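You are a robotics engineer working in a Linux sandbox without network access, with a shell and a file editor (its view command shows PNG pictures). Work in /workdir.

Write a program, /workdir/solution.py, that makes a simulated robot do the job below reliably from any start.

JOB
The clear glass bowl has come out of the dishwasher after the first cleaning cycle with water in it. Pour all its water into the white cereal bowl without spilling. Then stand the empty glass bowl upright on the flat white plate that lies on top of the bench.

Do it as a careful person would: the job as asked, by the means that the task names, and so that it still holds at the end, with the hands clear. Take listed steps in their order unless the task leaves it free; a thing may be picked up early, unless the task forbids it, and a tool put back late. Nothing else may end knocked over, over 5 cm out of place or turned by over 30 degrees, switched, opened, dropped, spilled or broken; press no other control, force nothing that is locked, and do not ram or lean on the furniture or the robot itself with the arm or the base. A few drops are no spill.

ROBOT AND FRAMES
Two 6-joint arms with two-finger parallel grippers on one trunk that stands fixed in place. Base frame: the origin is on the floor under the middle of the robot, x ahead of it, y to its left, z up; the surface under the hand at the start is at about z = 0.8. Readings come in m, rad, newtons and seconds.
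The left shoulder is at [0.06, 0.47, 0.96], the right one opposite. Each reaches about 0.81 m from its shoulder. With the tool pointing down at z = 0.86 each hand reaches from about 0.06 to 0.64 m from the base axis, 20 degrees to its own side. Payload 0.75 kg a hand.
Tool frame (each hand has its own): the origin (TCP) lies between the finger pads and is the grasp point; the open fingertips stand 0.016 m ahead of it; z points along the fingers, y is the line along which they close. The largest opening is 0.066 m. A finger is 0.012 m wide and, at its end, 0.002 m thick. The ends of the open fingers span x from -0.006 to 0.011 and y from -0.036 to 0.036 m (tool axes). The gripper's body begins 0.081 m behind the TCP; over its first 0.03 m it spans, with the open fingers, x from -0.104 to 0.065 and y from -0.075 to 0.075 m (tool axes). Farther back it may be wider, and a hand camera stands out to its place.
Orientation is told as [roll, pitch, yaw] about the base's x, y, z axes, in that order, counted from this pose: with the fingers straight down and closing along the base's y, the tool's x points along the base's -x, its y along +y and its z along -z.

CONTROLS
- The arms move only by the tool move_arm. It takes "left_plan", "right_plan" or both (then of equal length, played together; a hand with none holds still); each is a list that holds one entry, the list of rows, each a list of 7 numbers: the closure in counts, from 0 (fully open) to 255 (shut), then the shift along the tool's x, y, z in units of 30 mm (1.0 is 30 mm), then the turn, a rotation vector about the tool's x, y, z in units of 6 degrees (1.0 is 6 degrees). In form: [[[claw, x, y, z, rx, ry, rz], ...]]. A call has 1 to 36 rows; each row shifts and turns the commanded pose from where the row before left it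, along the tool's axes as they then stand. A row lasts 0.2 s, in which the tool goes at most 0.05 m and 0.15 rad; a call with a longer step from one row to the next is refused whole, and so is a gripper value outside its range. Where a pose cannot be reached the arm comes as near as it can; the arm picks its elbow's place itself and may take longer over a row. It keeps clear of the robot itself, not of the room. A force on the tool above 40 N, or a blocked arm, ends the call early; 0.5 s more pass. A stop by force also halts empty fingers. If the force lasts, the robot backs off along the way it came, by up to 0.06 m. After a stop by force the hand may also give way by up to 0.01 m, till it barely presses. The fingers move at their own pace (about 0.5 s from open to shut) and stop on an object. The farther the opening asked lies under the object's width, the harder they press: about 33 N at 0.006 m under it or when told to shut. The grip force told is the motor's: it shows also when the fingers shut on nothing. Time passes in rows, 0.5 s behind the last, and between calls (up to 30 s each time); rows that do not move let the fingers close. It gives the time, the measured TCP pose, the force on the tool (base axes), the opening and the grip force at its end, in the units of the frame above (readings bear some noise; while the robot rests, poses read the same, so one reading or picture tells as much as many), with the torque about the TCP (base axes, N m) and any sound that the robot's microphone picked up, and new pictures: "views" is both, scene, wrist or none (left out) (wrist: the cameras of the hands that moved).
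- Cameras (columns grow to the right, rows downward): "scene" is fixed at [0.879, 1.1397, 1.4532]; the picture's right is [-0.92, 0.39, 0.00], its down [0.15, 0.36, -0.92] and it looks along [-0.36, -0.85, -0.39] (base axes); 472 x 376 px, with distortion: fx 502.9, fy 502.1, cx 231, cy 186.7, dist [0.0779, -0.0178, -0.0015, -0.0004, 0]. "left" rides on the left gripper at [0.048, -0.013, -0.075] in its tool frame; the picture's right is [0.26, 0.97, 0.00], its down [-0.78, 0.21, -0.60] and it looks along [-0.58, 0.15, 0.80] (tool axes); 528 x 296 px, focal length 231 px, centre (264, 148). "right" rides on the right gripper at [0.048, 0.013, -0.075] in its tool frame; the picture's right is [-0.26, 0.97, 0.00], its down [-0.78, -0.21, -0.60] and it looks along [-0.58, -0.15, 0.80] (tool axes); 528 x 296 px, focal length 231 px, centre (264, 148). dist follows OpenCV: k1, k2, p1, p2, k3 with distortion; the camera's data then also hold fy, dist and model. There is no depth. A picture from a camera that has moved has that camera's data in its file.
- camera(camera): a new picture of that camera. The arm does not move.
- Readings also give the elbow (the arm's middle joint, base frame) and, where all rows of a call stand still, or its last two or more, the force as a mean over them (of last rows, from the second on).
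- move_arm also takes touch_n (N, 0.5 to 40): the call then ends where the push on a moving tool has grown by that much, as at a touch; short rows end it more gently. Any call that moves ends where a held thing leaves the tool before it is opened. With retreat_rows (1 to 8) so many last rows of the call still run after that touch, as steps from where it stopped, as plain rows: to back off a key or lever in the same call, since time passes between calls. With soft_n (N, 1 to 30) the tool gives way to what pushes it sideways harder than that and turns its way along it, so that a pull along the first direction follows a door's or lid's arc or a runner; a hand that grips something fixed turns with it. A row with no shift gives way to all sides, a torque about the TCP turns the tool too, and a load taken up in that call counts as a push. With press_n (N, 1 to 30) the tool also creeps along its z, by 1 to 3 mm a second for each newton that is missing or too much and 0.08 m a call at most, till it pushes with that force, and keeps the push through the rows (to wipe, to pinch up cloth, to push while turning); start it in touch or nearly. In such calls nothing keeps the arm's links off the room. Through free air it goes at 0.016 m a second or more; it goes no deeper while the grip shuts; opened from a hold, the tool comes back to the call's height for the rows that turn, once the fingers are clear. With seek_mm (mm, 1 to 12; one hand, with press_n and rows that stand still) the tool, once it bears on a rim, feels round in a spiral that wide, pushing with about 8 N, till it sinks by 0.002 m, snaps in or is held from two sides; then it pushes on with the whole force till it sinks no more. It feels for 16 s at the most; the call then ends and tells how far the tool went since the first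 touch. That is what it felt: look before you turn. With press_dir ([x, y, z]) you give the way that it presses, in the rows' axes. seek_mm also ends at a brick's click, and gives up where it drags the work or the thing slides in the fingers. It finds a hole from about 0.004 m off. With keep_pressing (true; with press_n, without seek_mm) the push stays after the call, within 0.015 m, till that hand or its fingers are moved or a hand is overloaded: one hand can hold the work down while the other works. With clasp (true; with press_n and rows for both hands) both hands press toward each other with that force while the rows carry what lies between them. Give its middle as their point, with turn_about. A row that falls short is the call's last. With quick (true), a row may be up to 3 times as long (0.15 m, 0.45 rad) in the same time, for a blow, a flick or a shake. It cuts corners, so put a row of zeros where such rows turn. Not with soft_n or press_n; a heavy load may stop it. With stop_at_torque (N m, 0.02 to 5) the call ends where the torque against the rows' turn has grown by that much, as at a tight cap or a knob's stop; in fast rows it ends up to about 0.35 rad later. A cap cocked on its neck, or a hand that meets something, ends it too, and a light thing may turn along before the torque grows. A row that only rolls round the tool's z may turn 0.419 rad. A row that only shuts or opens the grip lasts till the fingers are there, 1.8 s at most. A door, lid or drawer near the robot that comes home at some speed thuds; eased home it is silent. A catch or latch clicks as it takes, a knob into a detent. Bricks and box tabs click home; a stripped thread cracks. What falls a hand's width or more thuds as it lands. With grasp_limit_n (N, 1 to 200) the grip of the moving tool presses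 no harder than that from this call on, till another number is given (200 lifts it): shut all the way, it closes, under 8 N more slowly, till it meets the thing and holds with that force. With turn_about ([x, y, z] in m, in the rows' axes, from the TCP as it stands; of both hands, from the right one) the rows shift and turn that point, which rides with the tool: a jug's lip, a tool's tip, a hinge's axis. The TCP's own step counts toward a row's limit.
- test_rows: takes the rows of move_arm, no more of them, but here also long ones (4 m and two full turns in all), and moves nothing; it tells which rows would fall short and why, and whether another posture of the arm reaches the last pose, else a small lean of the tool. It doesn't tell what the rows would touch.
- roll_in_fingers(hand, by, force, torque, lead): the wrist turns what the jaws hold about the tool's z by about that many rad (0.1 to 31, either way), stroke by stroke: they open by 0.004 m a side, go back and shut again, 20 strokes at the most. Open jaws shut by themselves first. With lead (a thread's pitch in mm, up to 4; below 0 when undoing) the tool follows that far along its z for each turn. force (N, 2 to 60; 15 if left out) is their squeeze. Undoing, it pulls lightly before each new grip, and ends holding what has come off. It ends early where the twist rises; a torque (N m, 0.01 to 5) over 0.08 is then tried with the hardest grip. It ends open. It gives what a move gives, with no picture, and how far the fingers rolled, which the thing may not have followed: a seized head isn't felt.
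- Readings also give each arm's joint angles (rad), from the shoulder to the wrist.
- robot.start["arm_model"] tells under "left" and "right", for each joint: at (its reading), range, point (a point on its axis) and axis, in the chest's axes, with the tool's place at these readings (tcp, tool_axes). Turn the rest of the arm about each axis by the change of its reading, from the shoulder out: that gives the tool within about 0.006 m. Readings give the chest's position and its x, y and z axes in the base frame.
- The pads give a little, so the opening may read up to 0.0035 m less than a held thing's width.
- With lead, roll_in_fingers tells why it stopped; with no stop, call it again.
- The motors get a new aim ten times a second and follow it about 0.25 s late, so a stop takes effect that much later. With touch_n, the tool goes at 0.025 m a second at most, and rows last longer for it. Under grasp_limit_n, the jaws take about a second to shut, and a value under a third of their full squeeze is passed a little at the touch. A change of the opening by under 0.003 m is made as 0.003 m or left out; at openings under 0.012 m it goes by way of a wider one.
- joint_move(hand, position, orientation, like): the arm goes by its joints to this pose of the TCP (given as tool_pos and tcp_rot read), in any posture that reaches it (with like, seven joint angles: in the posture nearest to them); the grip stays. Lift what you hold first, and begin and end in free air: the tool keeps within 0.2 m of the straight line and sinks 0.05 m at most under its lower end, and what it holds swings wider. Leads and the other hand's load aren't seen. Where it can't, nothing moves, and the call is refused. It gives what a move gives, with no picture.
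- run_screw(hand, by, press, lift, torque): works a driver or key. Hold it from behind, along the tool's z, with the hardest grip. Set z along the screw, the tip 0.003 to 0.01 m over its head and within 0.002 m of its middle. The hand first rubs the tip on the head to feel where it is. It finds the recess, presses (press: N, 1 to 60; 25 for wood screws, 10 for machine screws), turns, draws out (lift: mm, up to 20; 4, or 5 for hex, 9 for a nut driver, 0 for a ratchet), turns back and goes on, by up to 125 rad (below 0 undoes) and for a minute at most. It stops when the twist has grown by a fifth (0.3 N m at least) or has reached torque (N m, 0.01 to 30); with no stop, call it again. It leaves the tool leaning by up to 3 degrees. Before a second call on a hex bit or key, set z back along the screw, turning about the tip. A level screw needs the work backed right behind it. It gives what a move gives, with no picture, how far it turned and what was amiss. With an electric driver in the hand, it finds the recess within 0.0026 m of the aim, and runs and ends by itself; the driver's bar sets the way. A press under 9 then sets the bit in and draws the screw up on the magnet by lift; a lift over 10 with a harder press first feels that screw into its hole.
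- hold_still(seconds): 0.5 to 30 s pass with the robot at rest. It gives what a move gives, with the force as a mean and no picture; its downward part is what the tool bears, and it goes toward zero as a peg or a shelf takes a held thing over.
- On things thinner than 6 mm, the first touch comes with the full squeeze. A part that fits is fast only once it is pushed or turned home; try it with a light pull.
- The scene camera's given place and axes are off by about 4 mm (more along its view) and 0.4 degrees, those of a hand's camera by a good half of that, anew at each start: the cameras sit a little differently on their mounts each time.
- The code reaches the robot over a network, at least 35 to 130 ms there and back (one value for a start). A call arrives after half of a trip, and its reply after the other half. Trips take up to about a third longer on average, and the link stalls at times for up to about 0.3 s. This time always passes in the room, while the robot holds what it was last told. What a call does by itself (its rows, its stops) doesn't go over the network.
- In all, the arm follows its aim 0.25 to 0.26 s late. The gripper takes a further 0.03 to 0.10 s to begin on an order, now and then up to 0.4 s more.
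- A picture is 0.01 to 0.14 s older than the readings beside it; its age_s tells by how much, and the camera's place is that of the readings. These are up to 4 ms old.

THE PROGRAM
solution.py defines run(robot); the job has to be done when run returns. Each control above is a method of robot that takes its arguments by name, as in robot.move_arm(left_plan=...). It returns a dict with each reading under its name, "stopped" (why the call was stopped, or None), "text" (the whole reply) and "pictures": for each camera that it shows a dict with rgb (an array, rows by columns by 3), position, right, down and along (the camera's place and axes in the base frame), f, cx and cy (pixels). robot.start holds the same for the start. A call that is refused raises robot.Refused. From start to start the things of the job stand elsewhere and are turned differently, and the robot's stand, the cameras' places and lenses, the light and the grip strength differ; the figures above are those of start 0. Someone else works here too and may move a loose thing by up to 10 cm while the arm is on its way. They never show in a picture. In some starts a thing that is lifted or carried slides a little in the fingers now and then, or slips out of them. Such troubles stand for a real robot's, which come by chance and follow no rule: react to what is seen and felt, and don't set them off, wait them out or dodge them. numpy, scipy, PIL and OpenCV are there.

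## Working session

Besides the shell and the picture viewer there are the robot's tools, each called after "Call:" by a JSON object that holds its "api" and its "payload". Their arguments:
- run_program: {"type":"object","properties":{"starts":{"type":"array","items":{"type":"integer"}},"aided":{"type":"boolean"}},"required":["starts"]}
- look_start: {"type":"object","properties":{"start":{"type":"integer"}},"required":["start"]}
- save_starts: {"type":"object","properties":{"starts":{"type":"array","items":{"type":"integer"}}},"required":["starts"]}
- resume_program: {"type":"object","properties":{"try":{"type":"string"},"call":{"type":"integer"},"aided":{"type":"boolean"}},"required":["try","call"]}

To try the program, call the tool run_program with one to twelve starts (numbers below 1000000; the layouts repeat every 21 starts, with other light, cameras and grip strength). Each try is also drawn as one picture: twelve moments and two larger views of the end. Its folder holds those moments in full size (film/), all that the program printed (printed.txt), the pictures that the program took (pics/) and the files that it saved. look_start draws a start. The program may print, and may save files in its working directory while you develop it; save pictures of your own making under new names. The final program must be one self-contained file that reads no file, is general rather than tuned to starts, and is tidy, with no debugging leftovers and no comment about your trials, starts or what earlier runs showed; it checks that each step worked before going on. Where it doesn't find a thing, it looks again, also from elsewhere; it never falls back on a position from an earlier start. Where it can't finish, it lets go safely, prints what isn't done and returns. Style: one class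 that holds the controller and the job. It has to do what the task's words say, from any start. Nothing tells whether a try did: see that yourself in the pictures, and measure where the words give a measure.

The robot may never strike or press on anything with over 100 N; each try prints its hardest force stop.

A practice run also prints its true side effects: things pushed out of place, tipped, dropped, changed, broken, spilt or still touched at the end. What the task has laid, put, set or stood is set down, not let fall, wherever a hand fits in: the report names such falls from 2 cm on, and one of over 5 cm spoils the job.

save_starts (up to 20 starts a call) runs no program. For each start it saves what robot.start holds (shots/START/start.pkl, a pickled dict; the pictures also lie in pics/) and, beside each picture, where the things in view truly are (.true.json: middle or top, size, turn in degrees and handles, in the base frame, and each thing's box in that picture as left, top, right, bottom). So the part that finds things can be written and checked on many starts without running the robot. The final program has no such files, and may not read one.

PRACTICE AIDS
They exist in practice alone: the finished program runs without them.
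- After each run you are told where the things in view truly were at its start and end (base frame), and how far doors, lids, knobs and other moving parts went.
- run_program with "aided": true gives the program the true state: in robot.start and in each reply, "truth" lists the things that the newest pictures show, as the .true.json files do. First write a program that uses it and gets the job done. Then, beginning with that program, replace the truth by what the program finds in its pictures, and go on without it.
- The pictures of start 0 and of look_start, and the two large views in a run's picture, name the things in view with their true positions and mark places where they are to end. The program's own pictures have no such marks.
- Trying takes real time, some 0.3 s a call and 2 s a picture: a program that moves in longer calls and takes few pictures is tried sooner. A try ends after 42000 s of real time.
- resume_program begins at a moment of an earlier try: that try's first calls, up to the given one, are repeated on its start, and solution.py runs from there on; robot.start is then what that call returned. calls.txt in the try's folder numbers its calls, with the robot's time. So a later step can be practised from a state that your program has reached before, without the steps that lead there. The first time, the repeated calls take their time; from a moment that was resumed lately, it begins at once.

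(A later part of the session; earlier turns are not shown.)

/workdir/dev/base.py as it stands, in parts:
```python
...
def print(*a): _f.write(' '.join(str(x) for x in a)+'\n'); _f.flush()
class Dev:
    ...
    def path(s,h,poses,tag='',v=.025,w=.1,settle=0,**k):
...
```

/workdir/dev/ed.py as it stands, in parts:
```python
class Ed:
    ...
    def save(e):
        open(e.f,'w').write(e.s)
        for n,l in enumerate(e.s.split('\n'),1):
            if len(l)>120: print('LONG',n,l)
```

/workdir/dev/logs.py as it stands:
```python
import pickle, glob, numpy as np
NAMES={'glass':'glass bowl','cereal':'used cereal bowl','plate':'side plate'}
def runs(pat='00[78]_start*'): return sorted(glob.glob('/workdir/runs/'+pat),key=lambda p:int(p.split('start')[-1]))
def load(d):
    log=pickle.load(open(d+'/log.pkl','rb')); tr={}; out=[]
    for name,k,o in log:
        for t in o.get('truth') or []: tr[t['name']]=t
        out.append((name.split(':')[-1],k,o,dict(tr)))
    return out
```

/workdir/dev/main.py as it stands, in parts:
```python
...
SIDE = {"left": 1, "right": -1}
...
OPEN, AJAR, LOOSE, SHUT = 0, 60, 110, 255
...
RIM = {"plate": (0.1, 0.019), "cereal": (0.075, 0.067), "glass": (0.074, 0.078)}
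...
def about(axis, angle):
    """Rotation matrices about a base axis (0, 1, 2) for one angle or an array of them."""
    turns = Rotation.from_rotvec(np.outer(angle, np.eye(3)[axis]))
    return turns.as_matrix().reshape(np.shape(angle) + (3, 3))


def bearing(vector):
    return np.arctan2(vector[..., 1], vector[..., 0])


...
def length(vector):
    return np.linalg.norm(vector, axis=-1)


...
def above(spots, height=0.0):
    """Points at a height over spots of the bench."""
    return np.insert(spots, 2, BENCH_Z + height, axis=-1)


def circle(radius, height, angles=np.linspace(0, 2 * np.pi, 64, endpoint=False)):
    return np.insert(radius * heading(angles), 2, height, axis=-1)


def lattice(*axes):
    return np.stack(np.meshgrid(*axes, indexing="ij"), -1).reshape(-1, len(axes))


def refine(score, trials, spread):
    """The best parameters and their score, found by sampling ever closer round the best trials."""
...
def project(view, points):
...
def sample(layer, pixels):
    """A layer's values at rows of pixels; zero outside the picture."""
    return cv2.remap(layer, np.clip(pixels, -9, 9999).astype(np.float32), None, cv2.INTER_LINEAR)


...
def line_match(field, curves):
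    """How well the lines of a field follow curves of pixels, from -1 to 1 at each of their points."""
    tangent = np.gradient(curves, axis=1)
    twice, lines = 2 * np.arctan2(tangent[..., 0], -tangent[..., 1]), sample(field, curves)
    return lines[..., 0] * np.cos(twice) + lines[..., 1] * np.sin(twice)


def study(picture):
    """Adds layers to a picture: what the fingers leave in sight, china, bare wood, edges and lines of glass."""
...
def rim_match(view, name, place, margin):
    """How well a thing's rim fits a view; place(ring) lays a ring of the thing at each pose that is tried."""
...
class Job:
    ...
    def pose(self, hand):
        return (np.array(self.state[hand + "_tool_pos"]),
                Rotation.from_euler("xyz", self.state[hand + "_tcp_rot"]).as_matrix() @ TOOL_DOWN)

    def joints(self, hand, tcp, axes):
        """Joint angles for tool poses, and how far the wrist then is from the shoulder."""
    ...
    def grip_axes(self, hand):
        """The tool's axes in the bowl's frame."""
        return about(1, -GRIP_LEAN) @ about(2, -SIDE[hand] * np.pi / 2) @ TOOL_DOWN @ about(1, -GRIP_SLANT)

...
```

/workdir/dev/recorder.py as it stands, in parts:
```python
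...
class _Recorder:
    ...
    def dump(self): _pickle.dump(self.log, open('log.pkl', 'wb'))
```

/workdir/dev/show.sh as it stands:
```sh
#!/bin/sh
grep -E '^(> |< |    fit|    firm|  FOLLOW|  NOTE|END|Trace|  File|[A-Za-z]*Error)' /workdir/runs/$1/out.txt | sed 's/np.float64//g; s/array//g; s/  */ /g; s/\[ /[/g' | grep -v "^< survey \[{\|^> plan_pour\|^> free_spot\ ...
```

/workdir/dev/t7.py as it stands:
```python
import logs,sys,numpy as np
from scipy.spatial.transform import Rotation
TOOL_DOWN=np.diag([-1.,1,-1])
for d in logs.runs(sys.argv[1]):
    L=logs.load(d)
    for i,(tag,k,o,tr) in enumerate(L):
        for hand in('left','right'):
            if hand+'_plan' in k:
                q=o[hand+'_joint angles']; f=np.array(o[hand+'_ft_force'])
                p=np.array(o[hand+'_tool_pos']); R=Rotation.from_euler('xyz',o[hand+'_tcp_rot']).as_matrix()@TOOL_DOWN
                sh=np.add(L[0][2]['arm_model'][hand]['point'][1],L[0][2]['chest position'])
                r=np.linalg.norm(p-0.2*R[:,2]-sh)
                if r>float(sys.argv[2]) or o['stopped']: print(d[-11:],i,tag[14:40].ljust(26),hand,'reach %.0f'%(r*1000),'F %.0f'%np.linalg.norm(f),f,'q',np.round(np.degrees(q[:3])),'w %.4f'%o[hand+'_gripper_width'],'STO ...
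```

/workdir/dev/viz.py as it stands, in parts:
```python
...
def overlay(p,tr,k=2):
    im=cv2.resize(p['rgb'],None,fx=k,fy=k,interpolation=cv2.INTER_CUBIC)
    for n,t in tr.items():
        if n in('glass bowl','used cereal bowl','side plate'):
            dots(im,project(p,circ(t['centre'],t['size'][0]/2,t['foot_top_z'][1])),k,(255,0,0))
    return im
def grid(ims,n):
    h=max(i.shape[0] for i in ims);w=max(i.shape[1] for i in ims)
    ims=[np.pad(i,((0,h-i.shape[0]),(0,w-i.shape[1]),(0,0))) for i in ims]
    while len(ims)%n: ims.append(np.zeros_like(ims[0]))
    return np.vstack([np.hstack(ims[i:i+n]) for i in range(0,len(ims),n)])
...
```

```bash
cd /workdir/dev; cat ../runs/025_start*/printed.txt | head; ./show.sh 025_start11 170 40 | tail -28; python3 t7.py '025_start11' 0.545 | tail -22
```

```text
< free_spot [0.425 -0.025]
> take left 0.66 t 19.8
 fit 10 wrist glass 0.12 [0.579 0.009] 0.6 move [19. -1.] err [-0. 9.]
 fit 11 wrist glass 0.016 [0.578 0.006] 0.37 move [-1. -4.] err [-1. 6.]
 fit 11 wrist glass 0.1 [0.578 0.006] 0.38 move [-1. -4.] err [-1. 6.]
 fit 12 wrist glass 0.016 [0.577 0.013] 0.32 move [-1. 8.] err [-2. 13.]
 fit 12 wrist glass 0.1 [0.578 0.005] 0.33 move [1. -0.] err [-1. 5.]
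 firm 15 left True slide 15 [14.61 0.54 -0.02 0.6 ] w 0.0042 32.9 droop [-4. 3. -30.] ctr [0.577, 0.01, 0.855] tilt 3 tool [-0. 65. 22.]
< take True
> pour left [0.66 1.183 0.262] t 31.9
> carry left [0.388 0.054] 0.66 t 31.9
 NOTE 16 move_arm:follow<follow<carry<g ['stopped in row 3 (left hand): the force on the tool passed its limit at 40 N (the readings are from after the stop); the command
 FOLLOW FAILED 16 left stopped in row 3 (left hand): the force on the tool passed its limit at 40 N (the readings are from after the stop); the commanded pose is now the 
 NOTE 17 move_arm:follow<follow<carry<g ['stopped in row 4 (left hand): the force on the tool passed its limit at 40 N (the readings are from after the stop); the command
 FOLLOW FAILED 17 left stopped in row 4 (left hand): the force on the tool passed its limit at 40 N (the readings are from after the stop); the commanded pose is now the 
 NOTE 18 move_arm:follow<follow<carry<g ['stopped in row 4 (left hand): the force on the tool passed its limit at 40 N (the readings are from after the stop); the command
 FOLLOW FAILED 18 left stopped in row 4 (left hand): the force on the tool passed its limit at 40 N (the readings are from after the stop); the commanded pose is now the 
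< carry False
< pour False
> put_aside left t 36.0
> set_down left t 36.0
< put_aside 
 fit 22 scene cereal 0.11 [0.496 0.2 ] 0.9 move [-0. 0.] err [7. 9.]
< plan_pour (48, ([38., 68., 15.]))
< free_spot [0.425 -0.025]
> take left 0.66 t 40.6
 fit 23 wrist glass 0.12 [0.56 0.028] 0.5 move [6. -9.] err [0. 4.]
 fit 24 wrist glass 0.016 [0.556 0.024] 0.37 move [-4. -4.] err [-4. -0.]
025_start11 2 travel<look                right reach 565 F 25 [-11.6 -16.9 -15. ] q [57. 17.  0.] w 0.0659 
025_start11 5 travel<look                left reach 566 F 27 [-11.5  18.9 -15.4] q [57. 17.  0.] w 0.0659 
025_start11 10 travel<look                left reach 566 F 11 [-8.9  6.6  1.1] q [36. 37.  0.] w 0.0659 
025_start11 12 take<g                     left reach 546 F 24 [-17.   16.2  -1.8] q [42. 39.  0.] w 0.0659 
025_start11 13 take<g                     left reach 556 F 25 [-18.3  17.2   2.4] q [42. 49.  0.] w 0.0500 
025_start11 14 take<g                     left reach 558 F 6 [-2.3  3.2  4.8] q [42. 49.  0.] w 0.0042 
025_start11 15 take<g                     left reach 566 F 16 [ -8.5   7.9 -11.1] q [43. 50.  0.] w 0.0042 
025_start11 16 carry<g                    left reach 564 F 24 [-18.8  14.8  -4.6] q [43. 50.  0.] w 0.0042 STOP
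025_start11 17 carry<g                    left reach 557 F 29 [-20.9  19.9  -3. ] q [43. 48.  0.] w 0.0042 STOP
025_start11 18 carry<g                    left reach 546 F 26 [-19.2  17.7  -2.3] q [43. 45.  0.] w 0.0042 STOP
```

```bash
cd /workdir/dev; ./show.sh 025_start8 170 120 | tail -n +11
```

```text
 fit 9 scene cereal 0.11 [0.422 0.317] 0.88 move [-0. 0.] err [-10. -1.]
< plan_pour (85, ([68., 68., 0.]))
< free_spot [0.38 0.065]
> take left 1.188 t 19.3
 fit 10 wrist glass 0.12 [0.444 0.057] 0.54 move [4. 2.] err [-2. 5.]
 fit 11 wrist glass 0.016 [0.443 0.048] 0.34 move [-1. -9.] err [-3. -4.]
 fit 11 wrist glass 0.1 [0.443 0.048] 0.34 move [-1. -9.] err [-3. -4.]
 fit 12 wrist glass 0.016 [0.446 0.047] 0.31 move [3. -1.] err [0. -5.]
 fit 12 wrist glass 0.1 [0.444 0.045] 0.31 move [1. -3.] err [-2. -7.]
 firm 16 left True slide 6 [5.53 -4.58 1.36 0.61] w 0.0053 25.1 droop [-4. 5. -32.] ctr [0.441, 0.059, 0.849] tilt 3 tool [12. 60. 22.]
< take True
> pour left [1.188 1.188 0. ] t 31.0
> carry left [0.362 0.156] 1.188 t 31.0
 firm 17 left True slide 11 [10.83 -7.75 1.8 0.61] w 0.0055 25.1 droop [-0. -0. -20.] ctr [0.357, 0.162, 0.867] tilt 2 tool [13. 61. 28.]
 fit 17 scene cereal 0.11 [0.422 0.317] 0.87 move [0. -0.] err [-10. -1.]
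 firm 18 left True slide 18 [18.19 -5.38 0.03 0.6 ] w 0.0055 25.7 droop [0. -1. -15.] ctr [0.379, 0.215, 0.946] tilt 32 tool [11. 60. 27.]
 fit 18 scene cereal 0.11 [0.422 0.317] 0.88 move [0. 0.] err [-10. -1.]
< pour True
 firm 21 left True slide 16 [15.66 -0.42 2.8 0.61] w 0.0053 25.0 droop [-2. 2. 1.] ctr [0.351, 0.165, 0.89] tilt 2 tool [17. 61. 30.]
> carry left [0.38 0.065] 0.8 t 51.4
> set_down left t 53.3
 fit 26 wrist glass 0.12 [0.374 0.07 ] 0.46 move [-6. 5.] err [2. -1.]
< has_water False
> measure right plate t 60.8
 fit 28 wrist plate 0.12 [0.457 -0.279] 0.88 move [7. 16.] err [6. -1.]
 fit 29 scene plate 0.04 [0.433 -0.29 ] 0.96 move [-24. -10.] err [-18. -12.]
< measure ('plate', ([0.446, -0.279]), ([-5., -1.])) ('cereal', ([0.429, 0.322]), ([-3., 4.])) ('glass', ([0.374, 0.07 ]), ([2., -1.]))
> take right 1.044 t 65.8
 fit 30 wrist glass 0.12 [0.383 0.079] 0.48 move [10. 9.] err [11. 8.]
 fit 31 wrist glass 0.016 [0.379 0.097] 0.17 move [-4. 18.] err [-18. 63.]
 fit 31 wrist glass 0.1 [0.396 0.035] 0.3 move [12. -44.] err [-1. 1.]
< take False
> take right 1.039 t 75.2
 fit 32 wrist glass 0.12 [0.444 0.179] 0.3 move [61. 100.] err [47. 145.]
 fit 33 wrist glass 0.12 [0.436 0.181] 0.29 move [53. 102.] err [39. 147.]
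> survey glass t 79.6
< survey ('plate', ([0.446, -0.279]), ([-5., -1.])) ('cereal', ([0.429, 0.322]), ([-3., 4.])) ('glass', ([0.39 , 0.035]), ([-7., 1.]))
 fit 49 wrist glass 0.12 [0.398 0.038] 0.41 move [8. 3.] err [1. 4.]
 fit 50 wrist glass 0.016 [0.408 0.031] 0.41 move [10. -7.] err [11. -3.]
 fit 50 wrist glass 0.1 [0.404 0.034] 0.41 move [6. -4.] err [7. 0.]
 fit 51 wrist glass 0.016 [0.41 0.031] 0.44 move [2. 0.] err [13. -3.]
 fit 51 wrist glass 0.1 [0.41 0.032] 0.44 move [2. 1.] err [13. -2.]
 firm 55 right False slide 0 [-1.21 22.13 1.55 0.52] w 0.0036 25.2 droop [-5. -6. -29.] ctr [0.406, 0.028, 0.855] tilt 8 tool [6. -60. 18.]
> set_down right t 140.7
< take False
> take right 0.961 t 146.6
 fit 59 wrist glass 0.12 [0.425 0.045] 0.49 move [15. 14.] err [16. 7.]
 fit 60 wrist glass 0.016 [0.421 0.037] 0.4 move [-4. -8.] err [12. -1.]
 fit 60 wrist glass 0.1 [0.42 0.037] 0.4 move [-5. -8.] err [11. -1.]
 fit 61 wrist glass 0.016 [0.42 0.035] 0.45 move [-1. -2.] err [11. -3.]
 fit 61 wrist glass 0.1 [0.42 0.035] 0.45 move [-1. -2.] err [11. -3.]
 firm 65 right True slide 7 [7.2 5.99 -0.05 0.58] w 0.005 25.1 droop [-4. -6. -30.] ctr [0.415, 0.035, 0.856] tilt 5 tool [1. -61. 16.]
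< take True
> carry right [0.446 -0.279] -0.85 t 157.4
 fit 66 scene plate 0.11 [0.434 -0.289] 0.8 move [1. 1.] err [-17. -11.]
 firm 66 right True slide 9 [8.68 5.49 -0.05 0.59] w 0.005 24.9 droop [-3. -0. -10.] ctr [0.446, -0.282, 0.897] tilt 2 tool [4. -66. 21.]
> set_down right t 162.4
 fit 70 wrist glass 0.12 [0.462 -0.287] 0.43 move [16. -8.] err [9. -5.]
 fit 71 scene plate 0.11 [0.432 -0.29 ] 0.86 move [-1. -1.] err [-19. -12.]
END t 173.3 calls 73
```

```bash
cd /workdir/dev; ./show.sh 025_start3 170 120 | tail -n +11
```

```text
 fit 9 scene cereal 0.11 [0.446 0.329] 0.82 move [0. 0.] err [2. 1.]
< plan_pour (77, ([69., 69., 0.]))
< free_spot [0.41 0.065]
> take left 1.211 t 19.4
 fit 10 wrist glass 0.12 [0.468 0.088] 0.51 move [8. 18.] err [-12. 3.]
 fit 11 wrist glass 0.016 [0.477 0.086] 0.36 move [10. -3.] err [-3. 1.]
 fit 11 wrist glass 0.1 [0.477 0.086] 0.37 move [9. -2.] err [-3. 1.]
 fit 12 wrist glass 0.016 [0.475 0.085] 0.36 move [-2. -1.] err [-5. 0.]
 fit 12 wrist glass 0.1 [0.475 0.085] 0.36 move [-3. -0.] err [-5. 0.]
 firm 16 left True slide 2 [1.78 0.14 0.03 0.58] w 0.0056 21.8 droop [-5. 4. -32.] ctr [0.472, 0.096, 0.851] tilt 3 tool [7. 63. 21.]
< take True
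> pour left [1.211 1.211 0. ] t 30.1
> carry left [0.38 0.16] 1.211 t 30.1
 firm 17 left True slide 3 [3.37 -3.14 -0.01 0.58] w 0.0056 22.0 droop [0. -0. -19.] ctr [0.379, 0.163, 0.871] tilt 3 tool [7. 63. 21.]
 fit 17 scene cereal 0.11 [0.446 0.329] 0.81 move [0. 0.] err [2. 1.]
 firm 18 left True slide 0 [-0.38 -1.57 0.11 0.58] w 0.0059 21.9 droop [1. -2. -15.] ctr [0.399, 0.218, 0.944] tilt 30 tool [8. 63. 22.]
 fit 18 scene cereal 0.11 [0.446 0.33 ] 0.82 move [0. 0.] err [2. 2.]
< pour True
 firm 21 left True slide 7 [7.07 -1.66 2.8 0.58] w 0.0046 22.1 droop [-1. 3. -0.] ctr [0.376, 0.167, 0.889] tilt 2 tool [9. 62. 24.]
> carry left [0.41 0.065] 0.713 t 50.3
> set_down left t 52.3
 fit 26 wrist glass 0.12 [0.409 0.076] 0.47 move [-1. 11.] err [0. 6.]
< has_water False
> measure right plate t 59.4
 fit 28 wrist plate 0.12 [0.507 -0.177] 0.91 move [17. 8.] err [14. -7.]
 fit 29 scene plate 0.04 [0.494 -0.169] 0.77 move [-13. 8.] err [1. 1.]
< measure ('plate', ([0.501, -0.176]), ([8., -6.])) ('cereal', ([0.442, 0.326]), ([-2., -2.])) ('glass', ([0.409, 0.076]), ([0., 6.]))
> take right 1.002 t 64.6
 fit 30 wrist glass 0.12 [0.411 0.073] 0.52 move [1. -4.] err [2. 3.]
 fit 31 wrist glass 0.016 [0.421 0.095] 0.31 move [10. 22.] err [-63. -41.]
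 fit 31 wrist glass 0.1 [0.421 0.096] 0.31 move [10. 23.] err [-63. -40.]
 fit 32 wrist glass 0.016 [0.425 0.109] 0.3 move [5. 14.] err [-59. -27.]
 fit 32 wrist glass 0.1 [0.485 0.115] 0.35 move [65. 20.] err [1. -21.]
< take False
> take right 1.003 t 75.5
 fit 33 wrist glass 0.12 [0.48 0.13] 0.6 move [60. 35.] err [-4. -6.]
 fit 35 wrist glass 0.12 [0.47 0.134] 0.5 move [-10. 4.] err [-14. -2.]
< take False
< free_spot [0.455 0.05 ]
> take left -0.816 t 87.5
 fit 36 wrist glass 0.12 [0.492 0.143] 0.53 move [21. 9.] err [8. 7.]
 fit 37 wrist glass 0.016 [0.48 0.137] 0.45 move [-11. -6.] err [-4. 1.]
 fit 37 wrist glass 0.1 [0.48 0.137] 0.45 move [-11. -6.] err [-4. 1.]
 fit 38 wrist glass 0.016 [0.477 0.138] 0.4 move [-3. 1.] err [-7. 2.]
 fit 38 wrist glass 0.1 [0.482 0.135] 0.41 move [1. -2.] err [-2. -1.]
 firm 42 left True slide 2 [2.1 -3.37 0.01 0.57] w 0.0053 22.3 droop [-5. 5. -21.] ctr [0.477, 0.141, 0.859] tilt 2 tool [7. 62. 22.]
< take True
> carry left [0.455 0.05 ] -0.423 t 101.4
> set_down left t 103.2
> take right 0.921 t 108.7
 fit 48 wrist glass 0.12 [0.458 0.045] 0.58 move [3. -5.] err [-4. -3.]
 fit 49 wrist glass 0.016 [0.459 0.042] 0.36 move [1. -3.] err [-3. -6.]
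 fit 49 wrist glass 0.1 [0.462 0.047] 0.35 move [3. 1.] err [-0. -1.]
 fit 50 wrist glass 0.016 [0.461 0.046] 0.34 move [2. 3.] err [-1. -2.]
 fit 50 wrist glass 0.1 [0.461 0.045] 0.34 move [2. 3.] err [-1. -3.]
 firm 53 right True slide 7 [6.75 -1.1 0.36 0.53] w 0.0059 22.2 droop [-5. -5. -35.] ctr [0.462, 0.045, 0.853] tilt 2 tool [6. -67. 18.]
< take True
> carry right [0.501 -0.176] -0.721 t 130.2
 fit 54 scene plate 0.11 [0.494 -0.168] 0.88 move [0. 1.] err [1. 2.]
 firm 54 right True slide 12 [11.57 -1.68 -0. 0.56] w 0.0056 22.2 droop [-5. 1. -5.] ctr [0.495, -0.177, 0.898] tilt 3 tool [7. -60. 27.]
> set_down right t 134.8
 fit 58 wrist glass 0.12 [0.512 -0.174] 0.43 move [11. 3.] err [11. -1.]
 fit 59 scene plate 0.11 [0.494 -0.169] 0.77 move [0. 1.] err [1. 1.]
END t 145.3 calls 61
```

```bash
cd /workdir/dev; cat > v1.py <<'EOF'
import logs,viz,sys
ims=[]
for a in sys.argv[1:]:
    run,idx=a.split(':'); L=logs.load('/workdir/runs/'+run)
    for i in idx.split(','):
        cam=None
        if '.' in i: i,cam=i.split('.')
        tag,k,o,tr=L[int(i)]
        for c,p in o['pictures'].items():
            if cam in(None,c):
                im=viz.overlay(p,tr,2); ims.append(viz.cv2.resize(im,None,fx=.72,fy=.72,interpolation=viz.cv2.INTER_AREA))
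viz.save('/tmp/a.png',viz.grid(ims,2))
EOF
python3 v1.py 025_start3:30,31,32 025_start8:30,31,32,33,49; python3 t7.py '025_start7' 0.56 | tail -22
```

```text
/025_start7 2 travel<look                right reach 565 F 31 [13.8 23.1 15.3] q [57. 18.  0.] w 0.0660 
/025_start7 5 travel<look                left reach 565 F 28 [-10.8  19.2 -16.5] q [58. 17.  0.] w 0.0660 
/025_start7 42 travel<look                right reach 565 F 28 [-20.2 -19.1  -5.5] q [43. 36.  0.] w 0.0660 
```

View /tmp/a.png

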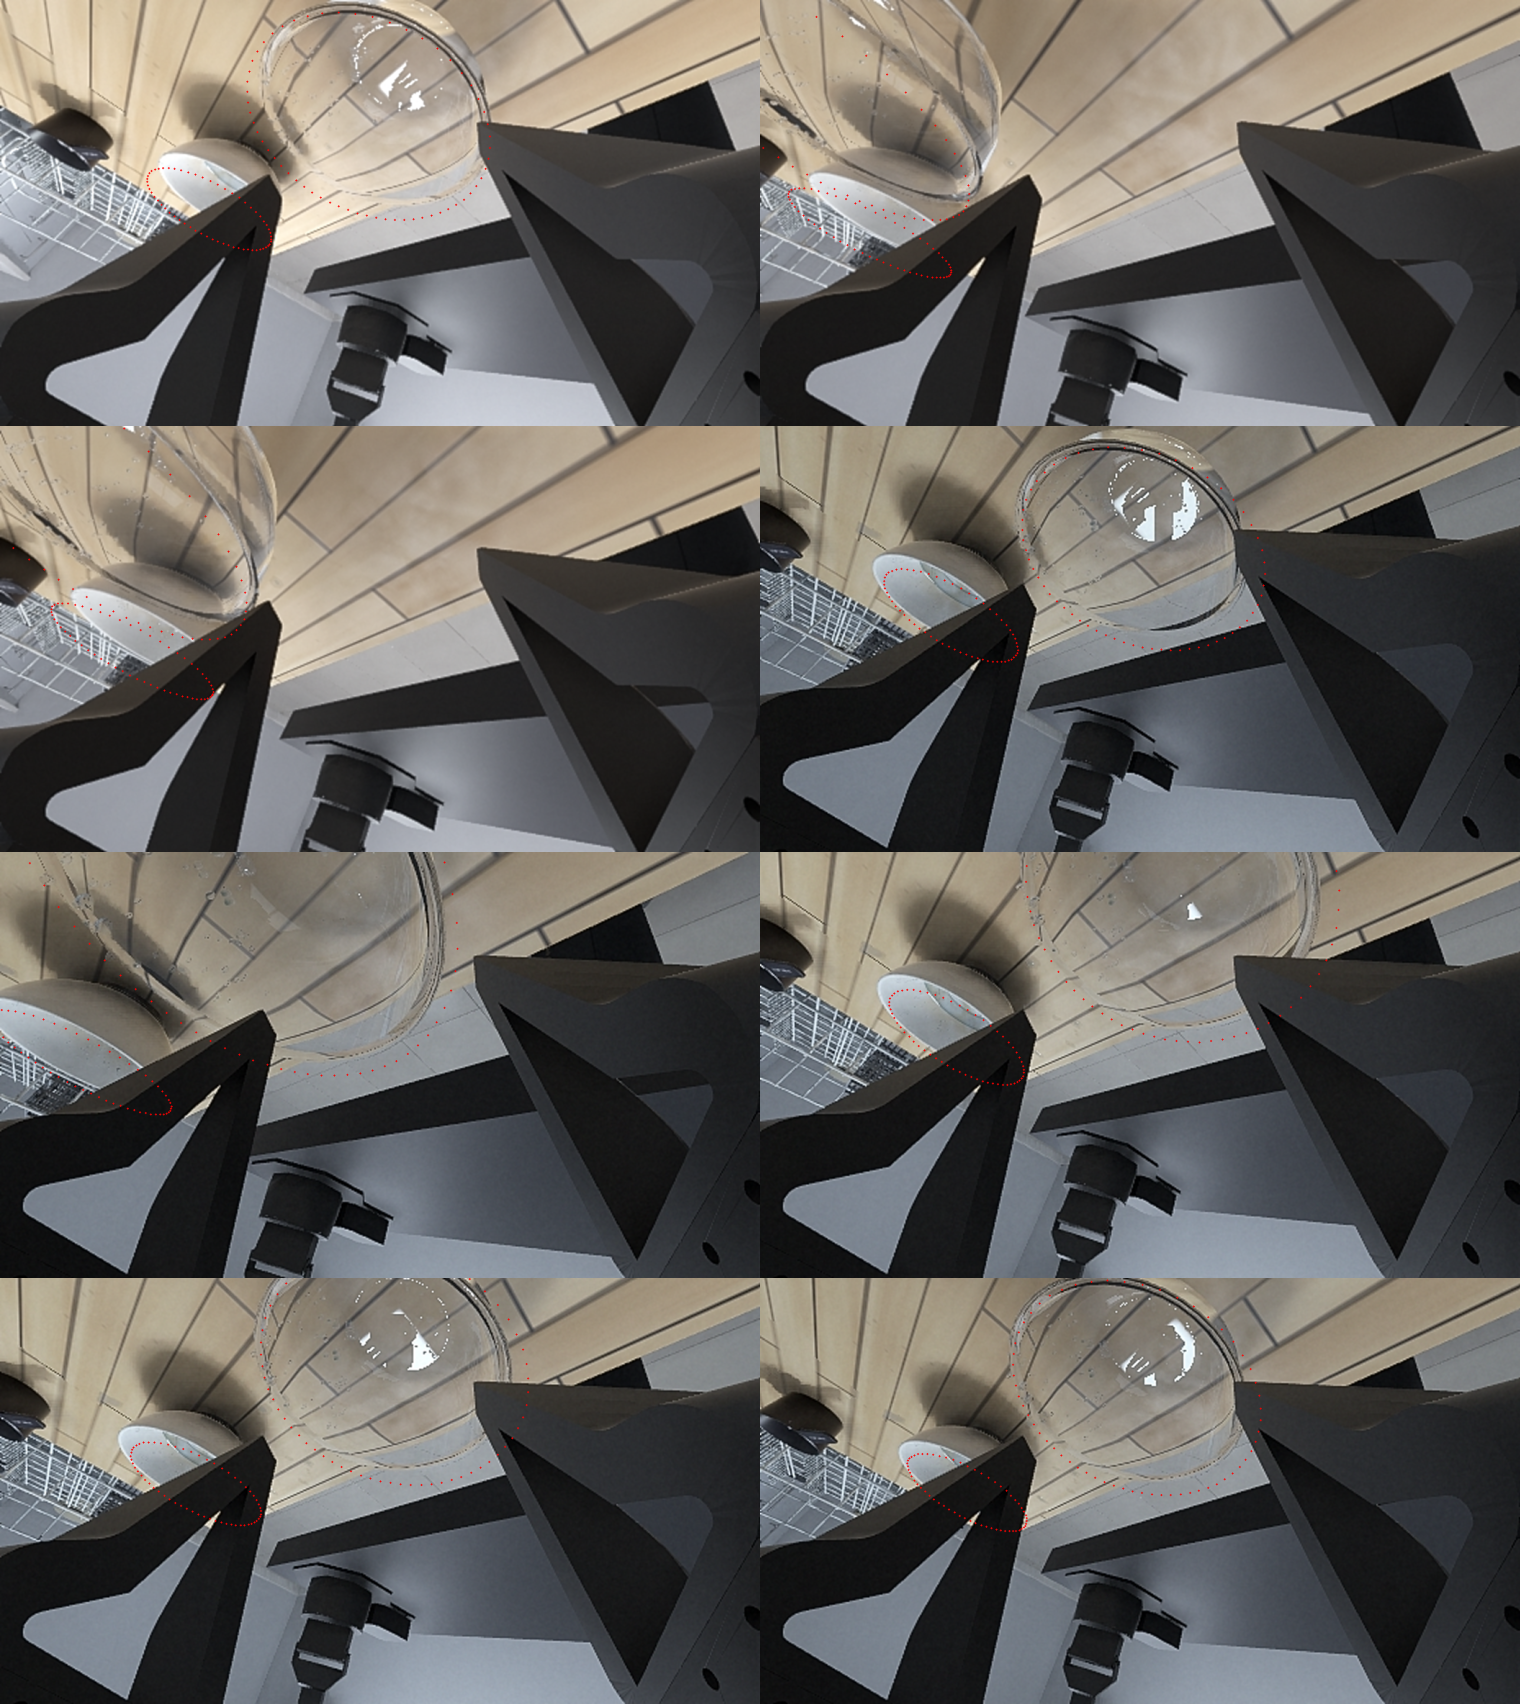

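```bash
cd /workdir/dev; cat > t8.py <<'EOF'
import logs,sys,glob,numpy as np,pickle,os
from multiprocessing import Pool
import main as M
from scipy.spatial.transform import Rotation
np.set_printoptions(precision=2,suppress=True,linewidth=170)
def fitfull(view,spot,span,base):
    pivot=view['pivot']
    def place(trials):
        tilt=Rotation.from_rotvec(np.insert(trials[:,2:],2,0,axis=1)).as_matrix()
        feet=M.above(spot+trials[:,None,:2],base)-pivot
        return lambda ring: pivot+(feet+ring)@tilt
    score=lambda t: M.rim_match(view,'glass',place(t),0.004)-3*M.length(t[:,2:])**2
    steps=np.arange(-span,span+.001,.004)
    best,m=M.refine(score,M.lattice(steps,steps,[0],[0]),[.004,.004,.04,.04])
    return best,m,place(best[None])
def work(d):
    out=[]
    try: L=logs.load(d)
    except Exception: return out
    for i,(tag,k,o,tr) in enumerate(L):
        if not tag.startswith('follow<follow<take') or not o.get('pictures') or 'glass bowl' not in tr: continue
        hand=list(o['pictures'])[0]
        if o[hand+'_gripper_width']<0.05: continue
        p=np.array(o[hand+'_tool_pos']);A=Rotation.from_euler('xyz',o[hand+'_tcp_rot']).as_matrix()@M.TOOL_DOWN
        view=dict(M.study(o['pictures'][hand]),pivot=p)
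        G=M.Job.grip_axes(None,hand); B=A@G.T; yaw=M.bearing(B[:,0])
        t=tr['glass bowl']; true=np.array(t['centre'][:2]); base=0.006 if t['centre'][2]>0.843 else 0
        pinch=M.PINCH-M.GRIP_DEPTH*M.about(1,-M.GRIP_LEAN)[:,2]
        h=(0.8+pinch[2]-p[2])/A[2,2]; aimed=(p+h*A[:,2]-M.about(2,yaw)@pinch)[:2]
        res=[]
        rng=np.random.default_rng(i)
        guesses=[aimed]
        for g in guesses:
            best,m,pl=fitfull(view,g,0.016,base)
            ang=yaw+np.pi+M.SIDE[hand]*np.linspace(-np.pi,np.pi,72,endpoint=False)
            px=M.project(view,pl(M.circle(*M.RIM['glass'],ang)))
            prof=M.line_match(view['lines'],px)[0]; seen=M.sample(view['seen'],px)[0]
            out.append((d[-11:],i,hand,h,1000*M.length(g+best[:2]-true),m,prof,seen))
    return out
if __name__=='__main__':
    ds=[d for d in sorted(glob.glob('/workdir/runs/0*_start*')) if os.path.exists(d+'/log.pkl') and int(d.split('/')[-1][:3])>=10]
    with Pool(os.cpu_count()) as P: R=sum(P.map(work,ds),[])
    pickle.dump(R,open('/tmp/t8.pkl','wb'))
    good=[r for r in R if r[4]<20]; print(len(R),len(good))
    for hand in('left','right'):
        print(hand,np.mean([r[6] for r in good if r[2]==hand],0).reshape(-1,3).mean(1)); print('seen',np.mean([r[7] for r in good if r[2]==hand],0).reshape(-1,3).mean(1))
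    for r in R:
        if r[4]>=20: print(r[0],r[1],r[2],'%.2f %.0f %.2f'%r[3:6],r[6].reshape(-1,3).mean(1))
EOF
nproc; time python3 t8.py
```

```text
2
125 104
left [0.26 0.28 0.35 0.29 0.34 0.09 0.04 0.08 0.22 0.5  0.56 0.71 0.76 0.76 0.77 0.59 0.54 0.42 0.33 0.13 0.   0.02 0.22 0.29]
seen [1.   1.   1.   0.99 0.71 0.2  0.07 0.12 0.37 0.95 1.   1.   1.   1.   1.   1.   1.   1.   0.97 0.4  0.   0.25 0.91 1.  ]
right [ 0.32  0.38  0.35  0.35  0.38  0.21  0.16  0.17  0.38  0.6   0.7   0.87  0.87  0.73  0.55  0.48  0.45  0.54  0.51  0.13 -0.    0.02  0.33  0.46]
seen [1.   1.   1.   1.   0.83 0.35 0.22 0.24 0.57 0.99 1.   1.   1.   1.   1.   1.   0.96 1.   0.93 0.35 0.01 0.07 0.72 1.  ]
010_start20 44 right 0.09 62 0.17 [ 0.23  0.5   0.53  0.39  0.    0.    0.    0.    0.    0.11  0.08 -0.21  0.1  -0.05  0.35  0.63  0.18  0.54  0.34  0.37  0.    0.   -0.08 -0.  ]
010_start20 47 right 0.09 222 0.32 [-0.12  0.07 -0.1   0.63  0.7   0.12  0.36 -0.02  0.    0.1  -0.06  0.28  0.71  0.75  0.81  0.9   0.93  0.91  0.86  0.5   0.    0.    0.   -0.2 ]
010_start20 48 right 0.08 222 0.34 [ 0.16  0.02 -0.11  0.49  0.26  0.    0.    0.    0.    0.    0.    0.17  0.84  0.73  0.81  0.9   0.94  0.91  0.83  0.26  0.    0.    0.94  0.65]
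010_start20 55 right 0.08 236 0.24 [-0.2   0.   -0.08  0.66  0.69  0.09  0.36  0.34  0.05  0.    0.    0.06  0.53  0.33  0.6   0.33  0.79  0.52  0.42  0.48  0.    0.    0.   -0.35]
010_start20 56 right 0.08 254 0.27 [-0.14 -0.05 -0.12  0.64  0.66  0.05  0.28 -0.3   0.04  0.    0.26  0.26  0.88  0.28  0.74  0.71  0.86  0.7   0.55  0.56  0.    0.    0.   -0.33]
010_start20 58 right 0.08 244 0.25 [ 0.17 -0.03  0.05  0.71  0.66 -0.13  0.18 -0.22  0.06  0.    0.    0.57  0.79  0.75  0.92  0.78  0.3   0.    0.   -0.04  0.    0.    0.   -0.15]
010_start20 59 right 0.06 242 0.29 [-0.14  0.01 -0.11  0.66  0.71  0.1   0.   -0.09  0.16  0.    0.    0.11  0.98  0.04  0.77  0.9   0.87  0.58  0.67  0.26  0.    0.    0.    0.48]
010_start20 61 right 0.08 247 0.25 [ 0.34  0.01  0.08  0.7   0.65  0.04  0.24 -0.28  0.05  0.    0.    0.49  0.77  0.79  0.9   0.81  0.3   0.    0.    0.    0.    0.    0.   -0.07]
010_start20 62 right 0.06 246 0.30 [-0.08  0.05 -0.08  0.65  0.66  0.13  0.   -0.06  0.07  0.    0.    0.24  0.96  0.02  0.75  0.86  0.89  0.83  0.8   0.25  0.    0.    0.    0.34]
010_start20 64 right 0.08 261 0.28 [ 0.12 -0.07  0.02 -0.17 -0.25 -0.14 -0.26 -0.03  0.    0.    0.01  0.37  0.8   0.72  0.9   0.92  0.91  0.79  0.74  0.77  0.    0.    0.    0.83]
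010_start20 65 right 0.06 266 0.31 [ 0.55 -0.33 -0.06  0.35  0.68  0.07  0.09 -0.21 -0.06 -0.21  0.24  0.9   0.87  0.88  0.88  0.86  0.87  0.8   0.44  0.51  0.    0.    0.   -0.34]
010_start20 72 right 0.08 245 0.25 [ 0.25 -0.06  0.09  0.69  0.59 -0.    0.27 -0.3   0.05  0.    0.    0.39  0.74  0.83  0.9   0.76  0.62  0.    0.    0.    0.    0.    0.   -0.03]
010_start20 75 right 0.08 259 0.30 [ 0.05 -0.05 -0.03 -0.22 -0.08  0.    0.    0.    0.    0.    0.    0.    0.82  0.58  0.76  0.79  0.94  0.96  0.49  0.    0.    0.    0.93  0.55]
010_start20 76 right 0.08 272 0.29 [ 0.16 -0.08  0.06 -0.08 -0.16 -0.06  0.   -0.02 -0.02  0.16  0.01  0.03  0.57  0.65  0.91  0.95  0.96  0.9   0.72  0.26  0.    0.    0.51  0.85]
010_start20 83 right 0.08 282 0.27 [ 0.16 -0.02  0.03 -0.13 -0.18  0.    0.    0.    0.    0.   -0.03  0.09  0.61  0.66  0.77  0.89  0.94  0.94  0.59  0.    0.    0.    0.75  0.89]
010_start20 84 right 0.08 287 0.29 [-0.02 -0.03  0.06 -0.11 -0.09  0.    0.    0.    0.    0.    0.06  0.06  0.52  0.76  0.89  0.88  0.92  0.91  0.85  0.    0.    0.    0.82  0.93]
025_start10 13 left 0.10 24 0.31 [ 0.38  0.45  0.34  0.36  0.31  0.    0.    0.    0.15  0.42  0.45  0.67  0.64  0.56  0.78  0.71  0.51  0.03  0.29  0.27  0.   -0.15  0.33  0.36]
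/025_start3 31 right 0.08 76 0.31 [ 0.44  0.38  0.32  0.62  0.3   0.26 -0.19  0.26  0.09  0.09  0.3   0.4  -0.18  0.16  0.06  0.35  0.67  0.37  0.    0.    0.    0.24  0.71  0.53]
/025_start3 32 right 0.08 64 0.30 [ 0.42  0.64  0.58  0.63  0.16  0.21  0.    0.11 -0.02 -0.15  0.36  0.39 -0.16  0.16  0.05  0.48  0.66  0.49  0.08  0.    0.    0.24  0.72  0.32]
/025_start6 31 right 0.09 74 0.23 [ 0.54  0.53  0.4   0.68  0.3   0.13  0.   -0.21  0.33  0.06 -0.18  0.35  0.1   0.2   0.6   0.81  0.34  0.4  -0.32  0.    0.    0.    0.09 -0.33]
/025_start8 31 right 0.09 38 0.14 [ 0.7   0.16  0.28  0.37  0.84  0.    0.    0.   -0.12 -0.16  0.62 -0.42 -0.19 -0.01  0.    0.    0.    0.    0.05 -0.09 -0.1   0.    0.   -0.  ]
real	0m4.874s
user	0m7.703s
sys	0m0.551s
```

```bash
cd /workdir/dev; python3 - <<'EOF'
import pickle,numpy as np
np.set_printoptions(precision=2,suppress=True,linewidth=170)
R=pickle.load(open('/tmp/t8.pkl','rb'))
for a,b in((33,42),(30,42),(33,45),(30,45),(36,42)):
    g=np.sort([r[6][a:b].mean() for r in R if r[4]<25])
    f=[r[6][a:b].mean() for r in R if 25<=r[4]<150]
    print((a*5-180,b*5-180),'true lowest',g[:8],'false',np.array(f))
print(np.sort([r[5] for r in R if r[4]<25])[:10])
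EOF
./show.sh 025_start6 150 | sed -n '/measure right/,$p' | head -24;  ./show.sh 025_start10 150 | sed -n '11,22p'
```

```text
(-15, 30) true lowest [0.31 0.35 0.43 0.5  0.53 0.56 0.56 0.59] false [-0.05  0.13  0.13  0.22 -0.21]
(-30, 30) true lowest [0.26 0.29 0.52 0.53 0.54 0.55 0.56 0.56] false [-0.02  0.17  0.19  0.12 -0.  ]
(-15, 45) true lowest [0.36 0.36 0.4  0.41 0.54 0.56 0.57 0.58] false [ 0.05  0.11  0.11  0.31 -0.16]
(-30, 45) true lowest [0.32 0.33 0.4  0.49 0.57 0.58 0.58 0.59] false [ 0.05  0.15  0.16  0.21 -0.  ]
(0, 30) true lowest [0.19 0.28 0.45 0.48 0.5  0.5  0.51 0.56] false [ 0.02 -0.01  0.    0.15 -0.1 ]
[0.27 0.27 0.29 0.29 0.3  0.3  0.31 0.31 0.32 0.32]
> measure right plate t 63.4
 fit 28 wrist plate 0.12 [0.476 -0.264] 0.91 move [-19. 16.] err [-6. 4.]
 fit 29 scene plate 0.04 [0.476 -0.302] 0.65 move [1. -37.] err [-6. -34.]
< measure ('plate', ([0.478, -0.272]), ([-4., -4.])) ('cereal', ([0.46 , 0.188]), ([-3., -11.])) ('glass', ([0.445, -0.057]), ([-1., -1.]))
> take right 0.821 t 71.2
 fit 30 wrist glass 0.12 [0.451 -0.06 ] 0.59 move [7. -4.] err [5. -4.]
 fit 31 wrist glass 0.016 [0.454 -0.053] 0.23 move [3. 7.] err [-74. 11.]
 fit 31 wrist glass 0.1 [0.528 -0.064] 0.29 move [77. -3.] err [-0. 0.]
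< take False
> take right 0.808 t 78.1
 fit 32 wrist glass 0.12 [0.521 -0.065] 0.3 move [69. -5.] err [-7. -1.]
 fit 33 wrist glass 0.12 [0.52 -0.065] 0.38 move [68. -5.] err [-8. -1.]
 fit 34 wrist glass 0.12 [0.537 -0.07 ] 0.49 move [17. -4.] err [9. -6.]
 fit 35 wrist glass 0.016 [0.527 -0.069] 0.47 move [-10. 0.] err [-1. -5.]
 fit 35 wrist glass 0.1 [0.526 -0.069] 0.47 move [-10. 0.] err [-2. -5.]
 fit 36 wrist glass 0.016 [0.526 -0.072] 0.39 move [-1. -3.] err [-2. -8.]
 fit 36 wrist glass 0.1 [0.526 -0.072] 0.39 move [-1. -2.] err [-2. -8.]
 firm 39 right True slide 13 [13.39 1.71 8.42 0.5 ] w 0.0036 33.1 droop [-7. -3. -29.] ctr [0.525, -0.075, 0.85] tilt 5 tool [11. -61. 25.]
< take True
> carry right [0.478 -0.272] -0.735 t 93.0
 fit 40 scene plate 0.11 [0.476 -0.301] 0.79 move [0. 1.] err [-6. -33.]
 firm 40 right True slide 13 [13.22 0. 0.21 0.54] w 0.0036 33.2 droop [-4. -1. -15.] ctr [0.471, -0.28, 0.889] tilt 2 tool [13. -64. 27.]
> set_down right t 97.3
 fit 44 wrist glass 0.12 [0.473 -0.278] 0.48 move [-4. -6.] err [-4. -2.]
 fit 9 scene cereal 0.11 [0.373 0.146] 0.9 move [-0. 0.] err [3. -2.]
< plan_pour (57, ([15., 45., 60.]))
< free_spot [0.365 -0.1 ]
> take left 0.261 t 23.3
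 fit 10 wrist glass 0.12 [0.404 -0.165] 0.35 move [44. -60.] err [71. -73.]
 fit 11 wrist glass 0.12 [0.33 -0.074] 0.36 move [-30. 31.] err [-3. 18.]
 fit 12 wrist glass 0.12 [0.339 -0.07 ] 0.52 move [9. 4.] err [6. 22.]
 fit 13 wrist glass 0.016 [0.345 -0.072] 0.31 move [6. -2.] err [12. 20.]
 fit 13 wrist glass 0.1 [0.342 -0.073] 0.3 move [3. -3.] err [9. 19.]
 fit 14 wrist glass 0.016 [0.344 -0.072] 0.32 move [-1. 0.] err [11. 20.]
 fit 14 wrist glass 0.1 [0.344 -0.071] 0.31 move [-1. 0.] err [11. 21.]
 firm 18 left True slide 11 [10.75 2.57 -0. 0.52] w 0.0053 26.5 droop [-3. 8. -32.] ctr [0.335, -0.078, 0.855] tilt 3 tool [-9. 54. 16.]
```

```bash
cd /workdir/dev; cat > exp1.py <<'EOF'

def run(robot):
    import builtins
    j=Job.__new__(Job); j.robot=robot; j.state=robot.start; j.parked=set()
    hand=min(SIDE,key=lambda h: robot.start[h+'_gripper_width'])
    j.shoulder={h:np.array([0.06,0.47*SIDE[h],0.96]) for h in SIDE}
    import json
    j.shoulder[hand]=np.array(SHOULDER)*[1,SIDE[hand],1]
    j.claw={h:SHUT for h in SIDE}; j.aim={h:j.pose(h) for h in SIDE}
    p,A=j.pose(hand); u=j.shoulder[hand]-p; u[2]=0; u/=length(u)
    def show(t): print(t,'reach %.0f'%(1000*j.joints(hand,*j.pose(hand))[1]),j.state[hand+'_ft_force'],'%.0f'%length(np.array(j.state[hand+'_ft_force'])),j.state[hand+'_tool_pos'],(j.state.get('stopped') or '')[:18])
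    show('start')
    for n in range(7):
        rows=[[255,*(A.T@u*STEP/0.03).tolist(),0,0,0]]*int(round(0.012/STEP))
        j.state=robot.move_arm(**{hand+'_plan':[rows]}); show(n)
EOF
python3 - <<'EOF'
import logs,numpy as np
L=logs.load('/workdir/runs/024_start7'); print(np.add(L[0][2]['arm_model']['left']['point'][1],L[0][2]['chest position']))
sh=np.add(L[0][2]['arm_model']['left']['point'][1],L[0][2]['chest position']).tolist()
open('/workdir/solution.py','w').write(open('main.py').read()+'\nSHOULDER=%r\nSTEP=0.001\n'%sh+open('exp1.py').read())
EOF
```

```text
[0.0599 0.47   0.9598]
```

Call:
{"api": "resume_program", "payload": {"try": "024_start7", "call": 43}}

```text
start 7: the program ran to its end; ended at 105 s after 7 calls; force stops 1, the hardest at 40 N; side effects: glass bowl is still touched; picture: runs/026_start7/film.png
truly, at the start (base frame, m): glass bowl middle [0.566, 0.076, 0.84], turned 95.0 degrees; used cereal bowl middle [0.444, 0.294, 0.834], turned -100.0 degrees; side plate middle [0.473, -0.204, 0.81], turned -81.0 degrees
truly, at the end (base frame, m): glass bowl middle [0.415, 0.058, 0.84], turned 131.0 degrees; used cereal bowl middle [0.444, 0.294, 0.834], turned -100.0 degrees; side plate middle [0.473, -0.204, 0.81], turned -81.0 degrees; left bench drawer middle [0.541, 0.282, 0.674], slid to 0.0 (shut 0.0, open 0.42)
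truly, parts that move: left bench drawer slides from 0 (shut) to 420 (open) mm: 0 at the start, 0 to 0 on the way, 0 at the end; right bench drawer slides from 0 (shut) to 420 (open) mm: 0 at the start, 0 to 0 on the way, 0 at the end
start reach 582 [-7.6, -11.7, -10.8] 18 [0.4042, 0.0723, 0.8561] 
0 reach 580 [3.0, 5.0, 0.0] 6 [0.4036, 0.0701, 0.8513] stopped in row 6 (
1 reach 570 [19.0, 29.7, 0.2] 35 [0.3981, 0.0624, 0.8457] 
2 reach 559 [18.2, 26.6, -0.5] 32 [0.3917, 0.0531, 0.8454] 
3 reach 547 [17.4, 25.0, -1.9] 31 [0.3848, 0.0428, 0.845] 
4 reach 536 [15.9, 24.3, -2.5] 29 [0.3785, 0.0337, 0.8444] 
5 reach 524 [16.0, 22.6, -1.6] 28 [0.3716, 0.0239, 0.8447] 
6 reach 513 [14.1, 21.5, -2.6] 26 [0.3651, 0.0142, 0.8445]
```

Call:
{"api": "resume_program", "payload": {"try": "025_start11", "call": 15}}

```text
start 11: the program ran to its end; ended at 52 s after 7 calls; force stops 1, the hardest at 40 N; side effects: glass bowl is still touched; picture: runs/027_start11/film.png
truly, at the start (base frame, m): glass bowl middle [0.579, 0.0, 0.84], turned -90.0 degrees; used cereal bowl middle [0.489, 0.191, 0.834], turned 2.0 degrees; side plate middle [0.527, -0.243, 0.81], turned 88.0 degrees; used mug middle [0.4, -0.468, 0.847], turned -90.0 degrees
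truly, at the end (base frame, m): glass bowl middle [0.521, 0.06, 0.841], turned -84.0 degrees; used cereal bowl middle [0.484, 0.205, 0.834], turned -2.0 degrees; side plate middle [0.527, -0.243, 0.81], turned 88.0 degrees; spoon middle [0.765, 0.05, 0.809], turned -82.0 degrees; used mug middle [0.4, -0.468, 0.847], turned -90.0 degrees; toothbrush middle [0.785, 0.25, 0.808], turned -85.0 degrees; right bench drawer middle [0.49, -0.313, 0.674], slid to 0.0 (shut 0.0, open 0.42); funnel middle [0.9, 0.01, 0.862], turned 0.0 degrees
truly, parts that move: left bench drawer slides from 0 (shut) to 420 (open) mm: 0 at the start, 0 to 0 on the way, 0 at the end; kitchen scale tare button slides from 0 (shut) to 2 (open) mm: -0 at the start, -0 to -0 on the way, -0 at the end; right bench drawer slides from 0 (shut) to 420 (open) mm: 0 at the start, 0 to 0 on the way, 0 at the end
start reach 566 [-9.0, 6.8, -10.5] 15 [0.5142, 0.0368, 0.8573] 
0 reach 562 [-13.6, 11.4, -2.1] 18 [0.5091, 0.042, 0.8451] stopped in row 8 (
1 reach 552 [21.1, -20.3, 0.5] 29 [0.5033, 0.0472, 0.8434] 
2 reach 540 [19.7, -19.0, 1.6] 27 [0.4945, 0.0556, 0.8436] 
3 reach 527 [19.1, -19.0, 0.4] 27 [0.4851, 0.0644, 0.8435] 
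4 reach 515 [16.9, -17.7, 0.0] 24 [0.4761, 0.0727, 0.8434] 
5 reach 503 [17.7, -18.2, 0.2] 25 [0.4674, 0.0808, 0.8434] 
6 reach 492 [17.2, -18.3, -0.1] 25 [0.4592, 0.0885, 0.8434]
```

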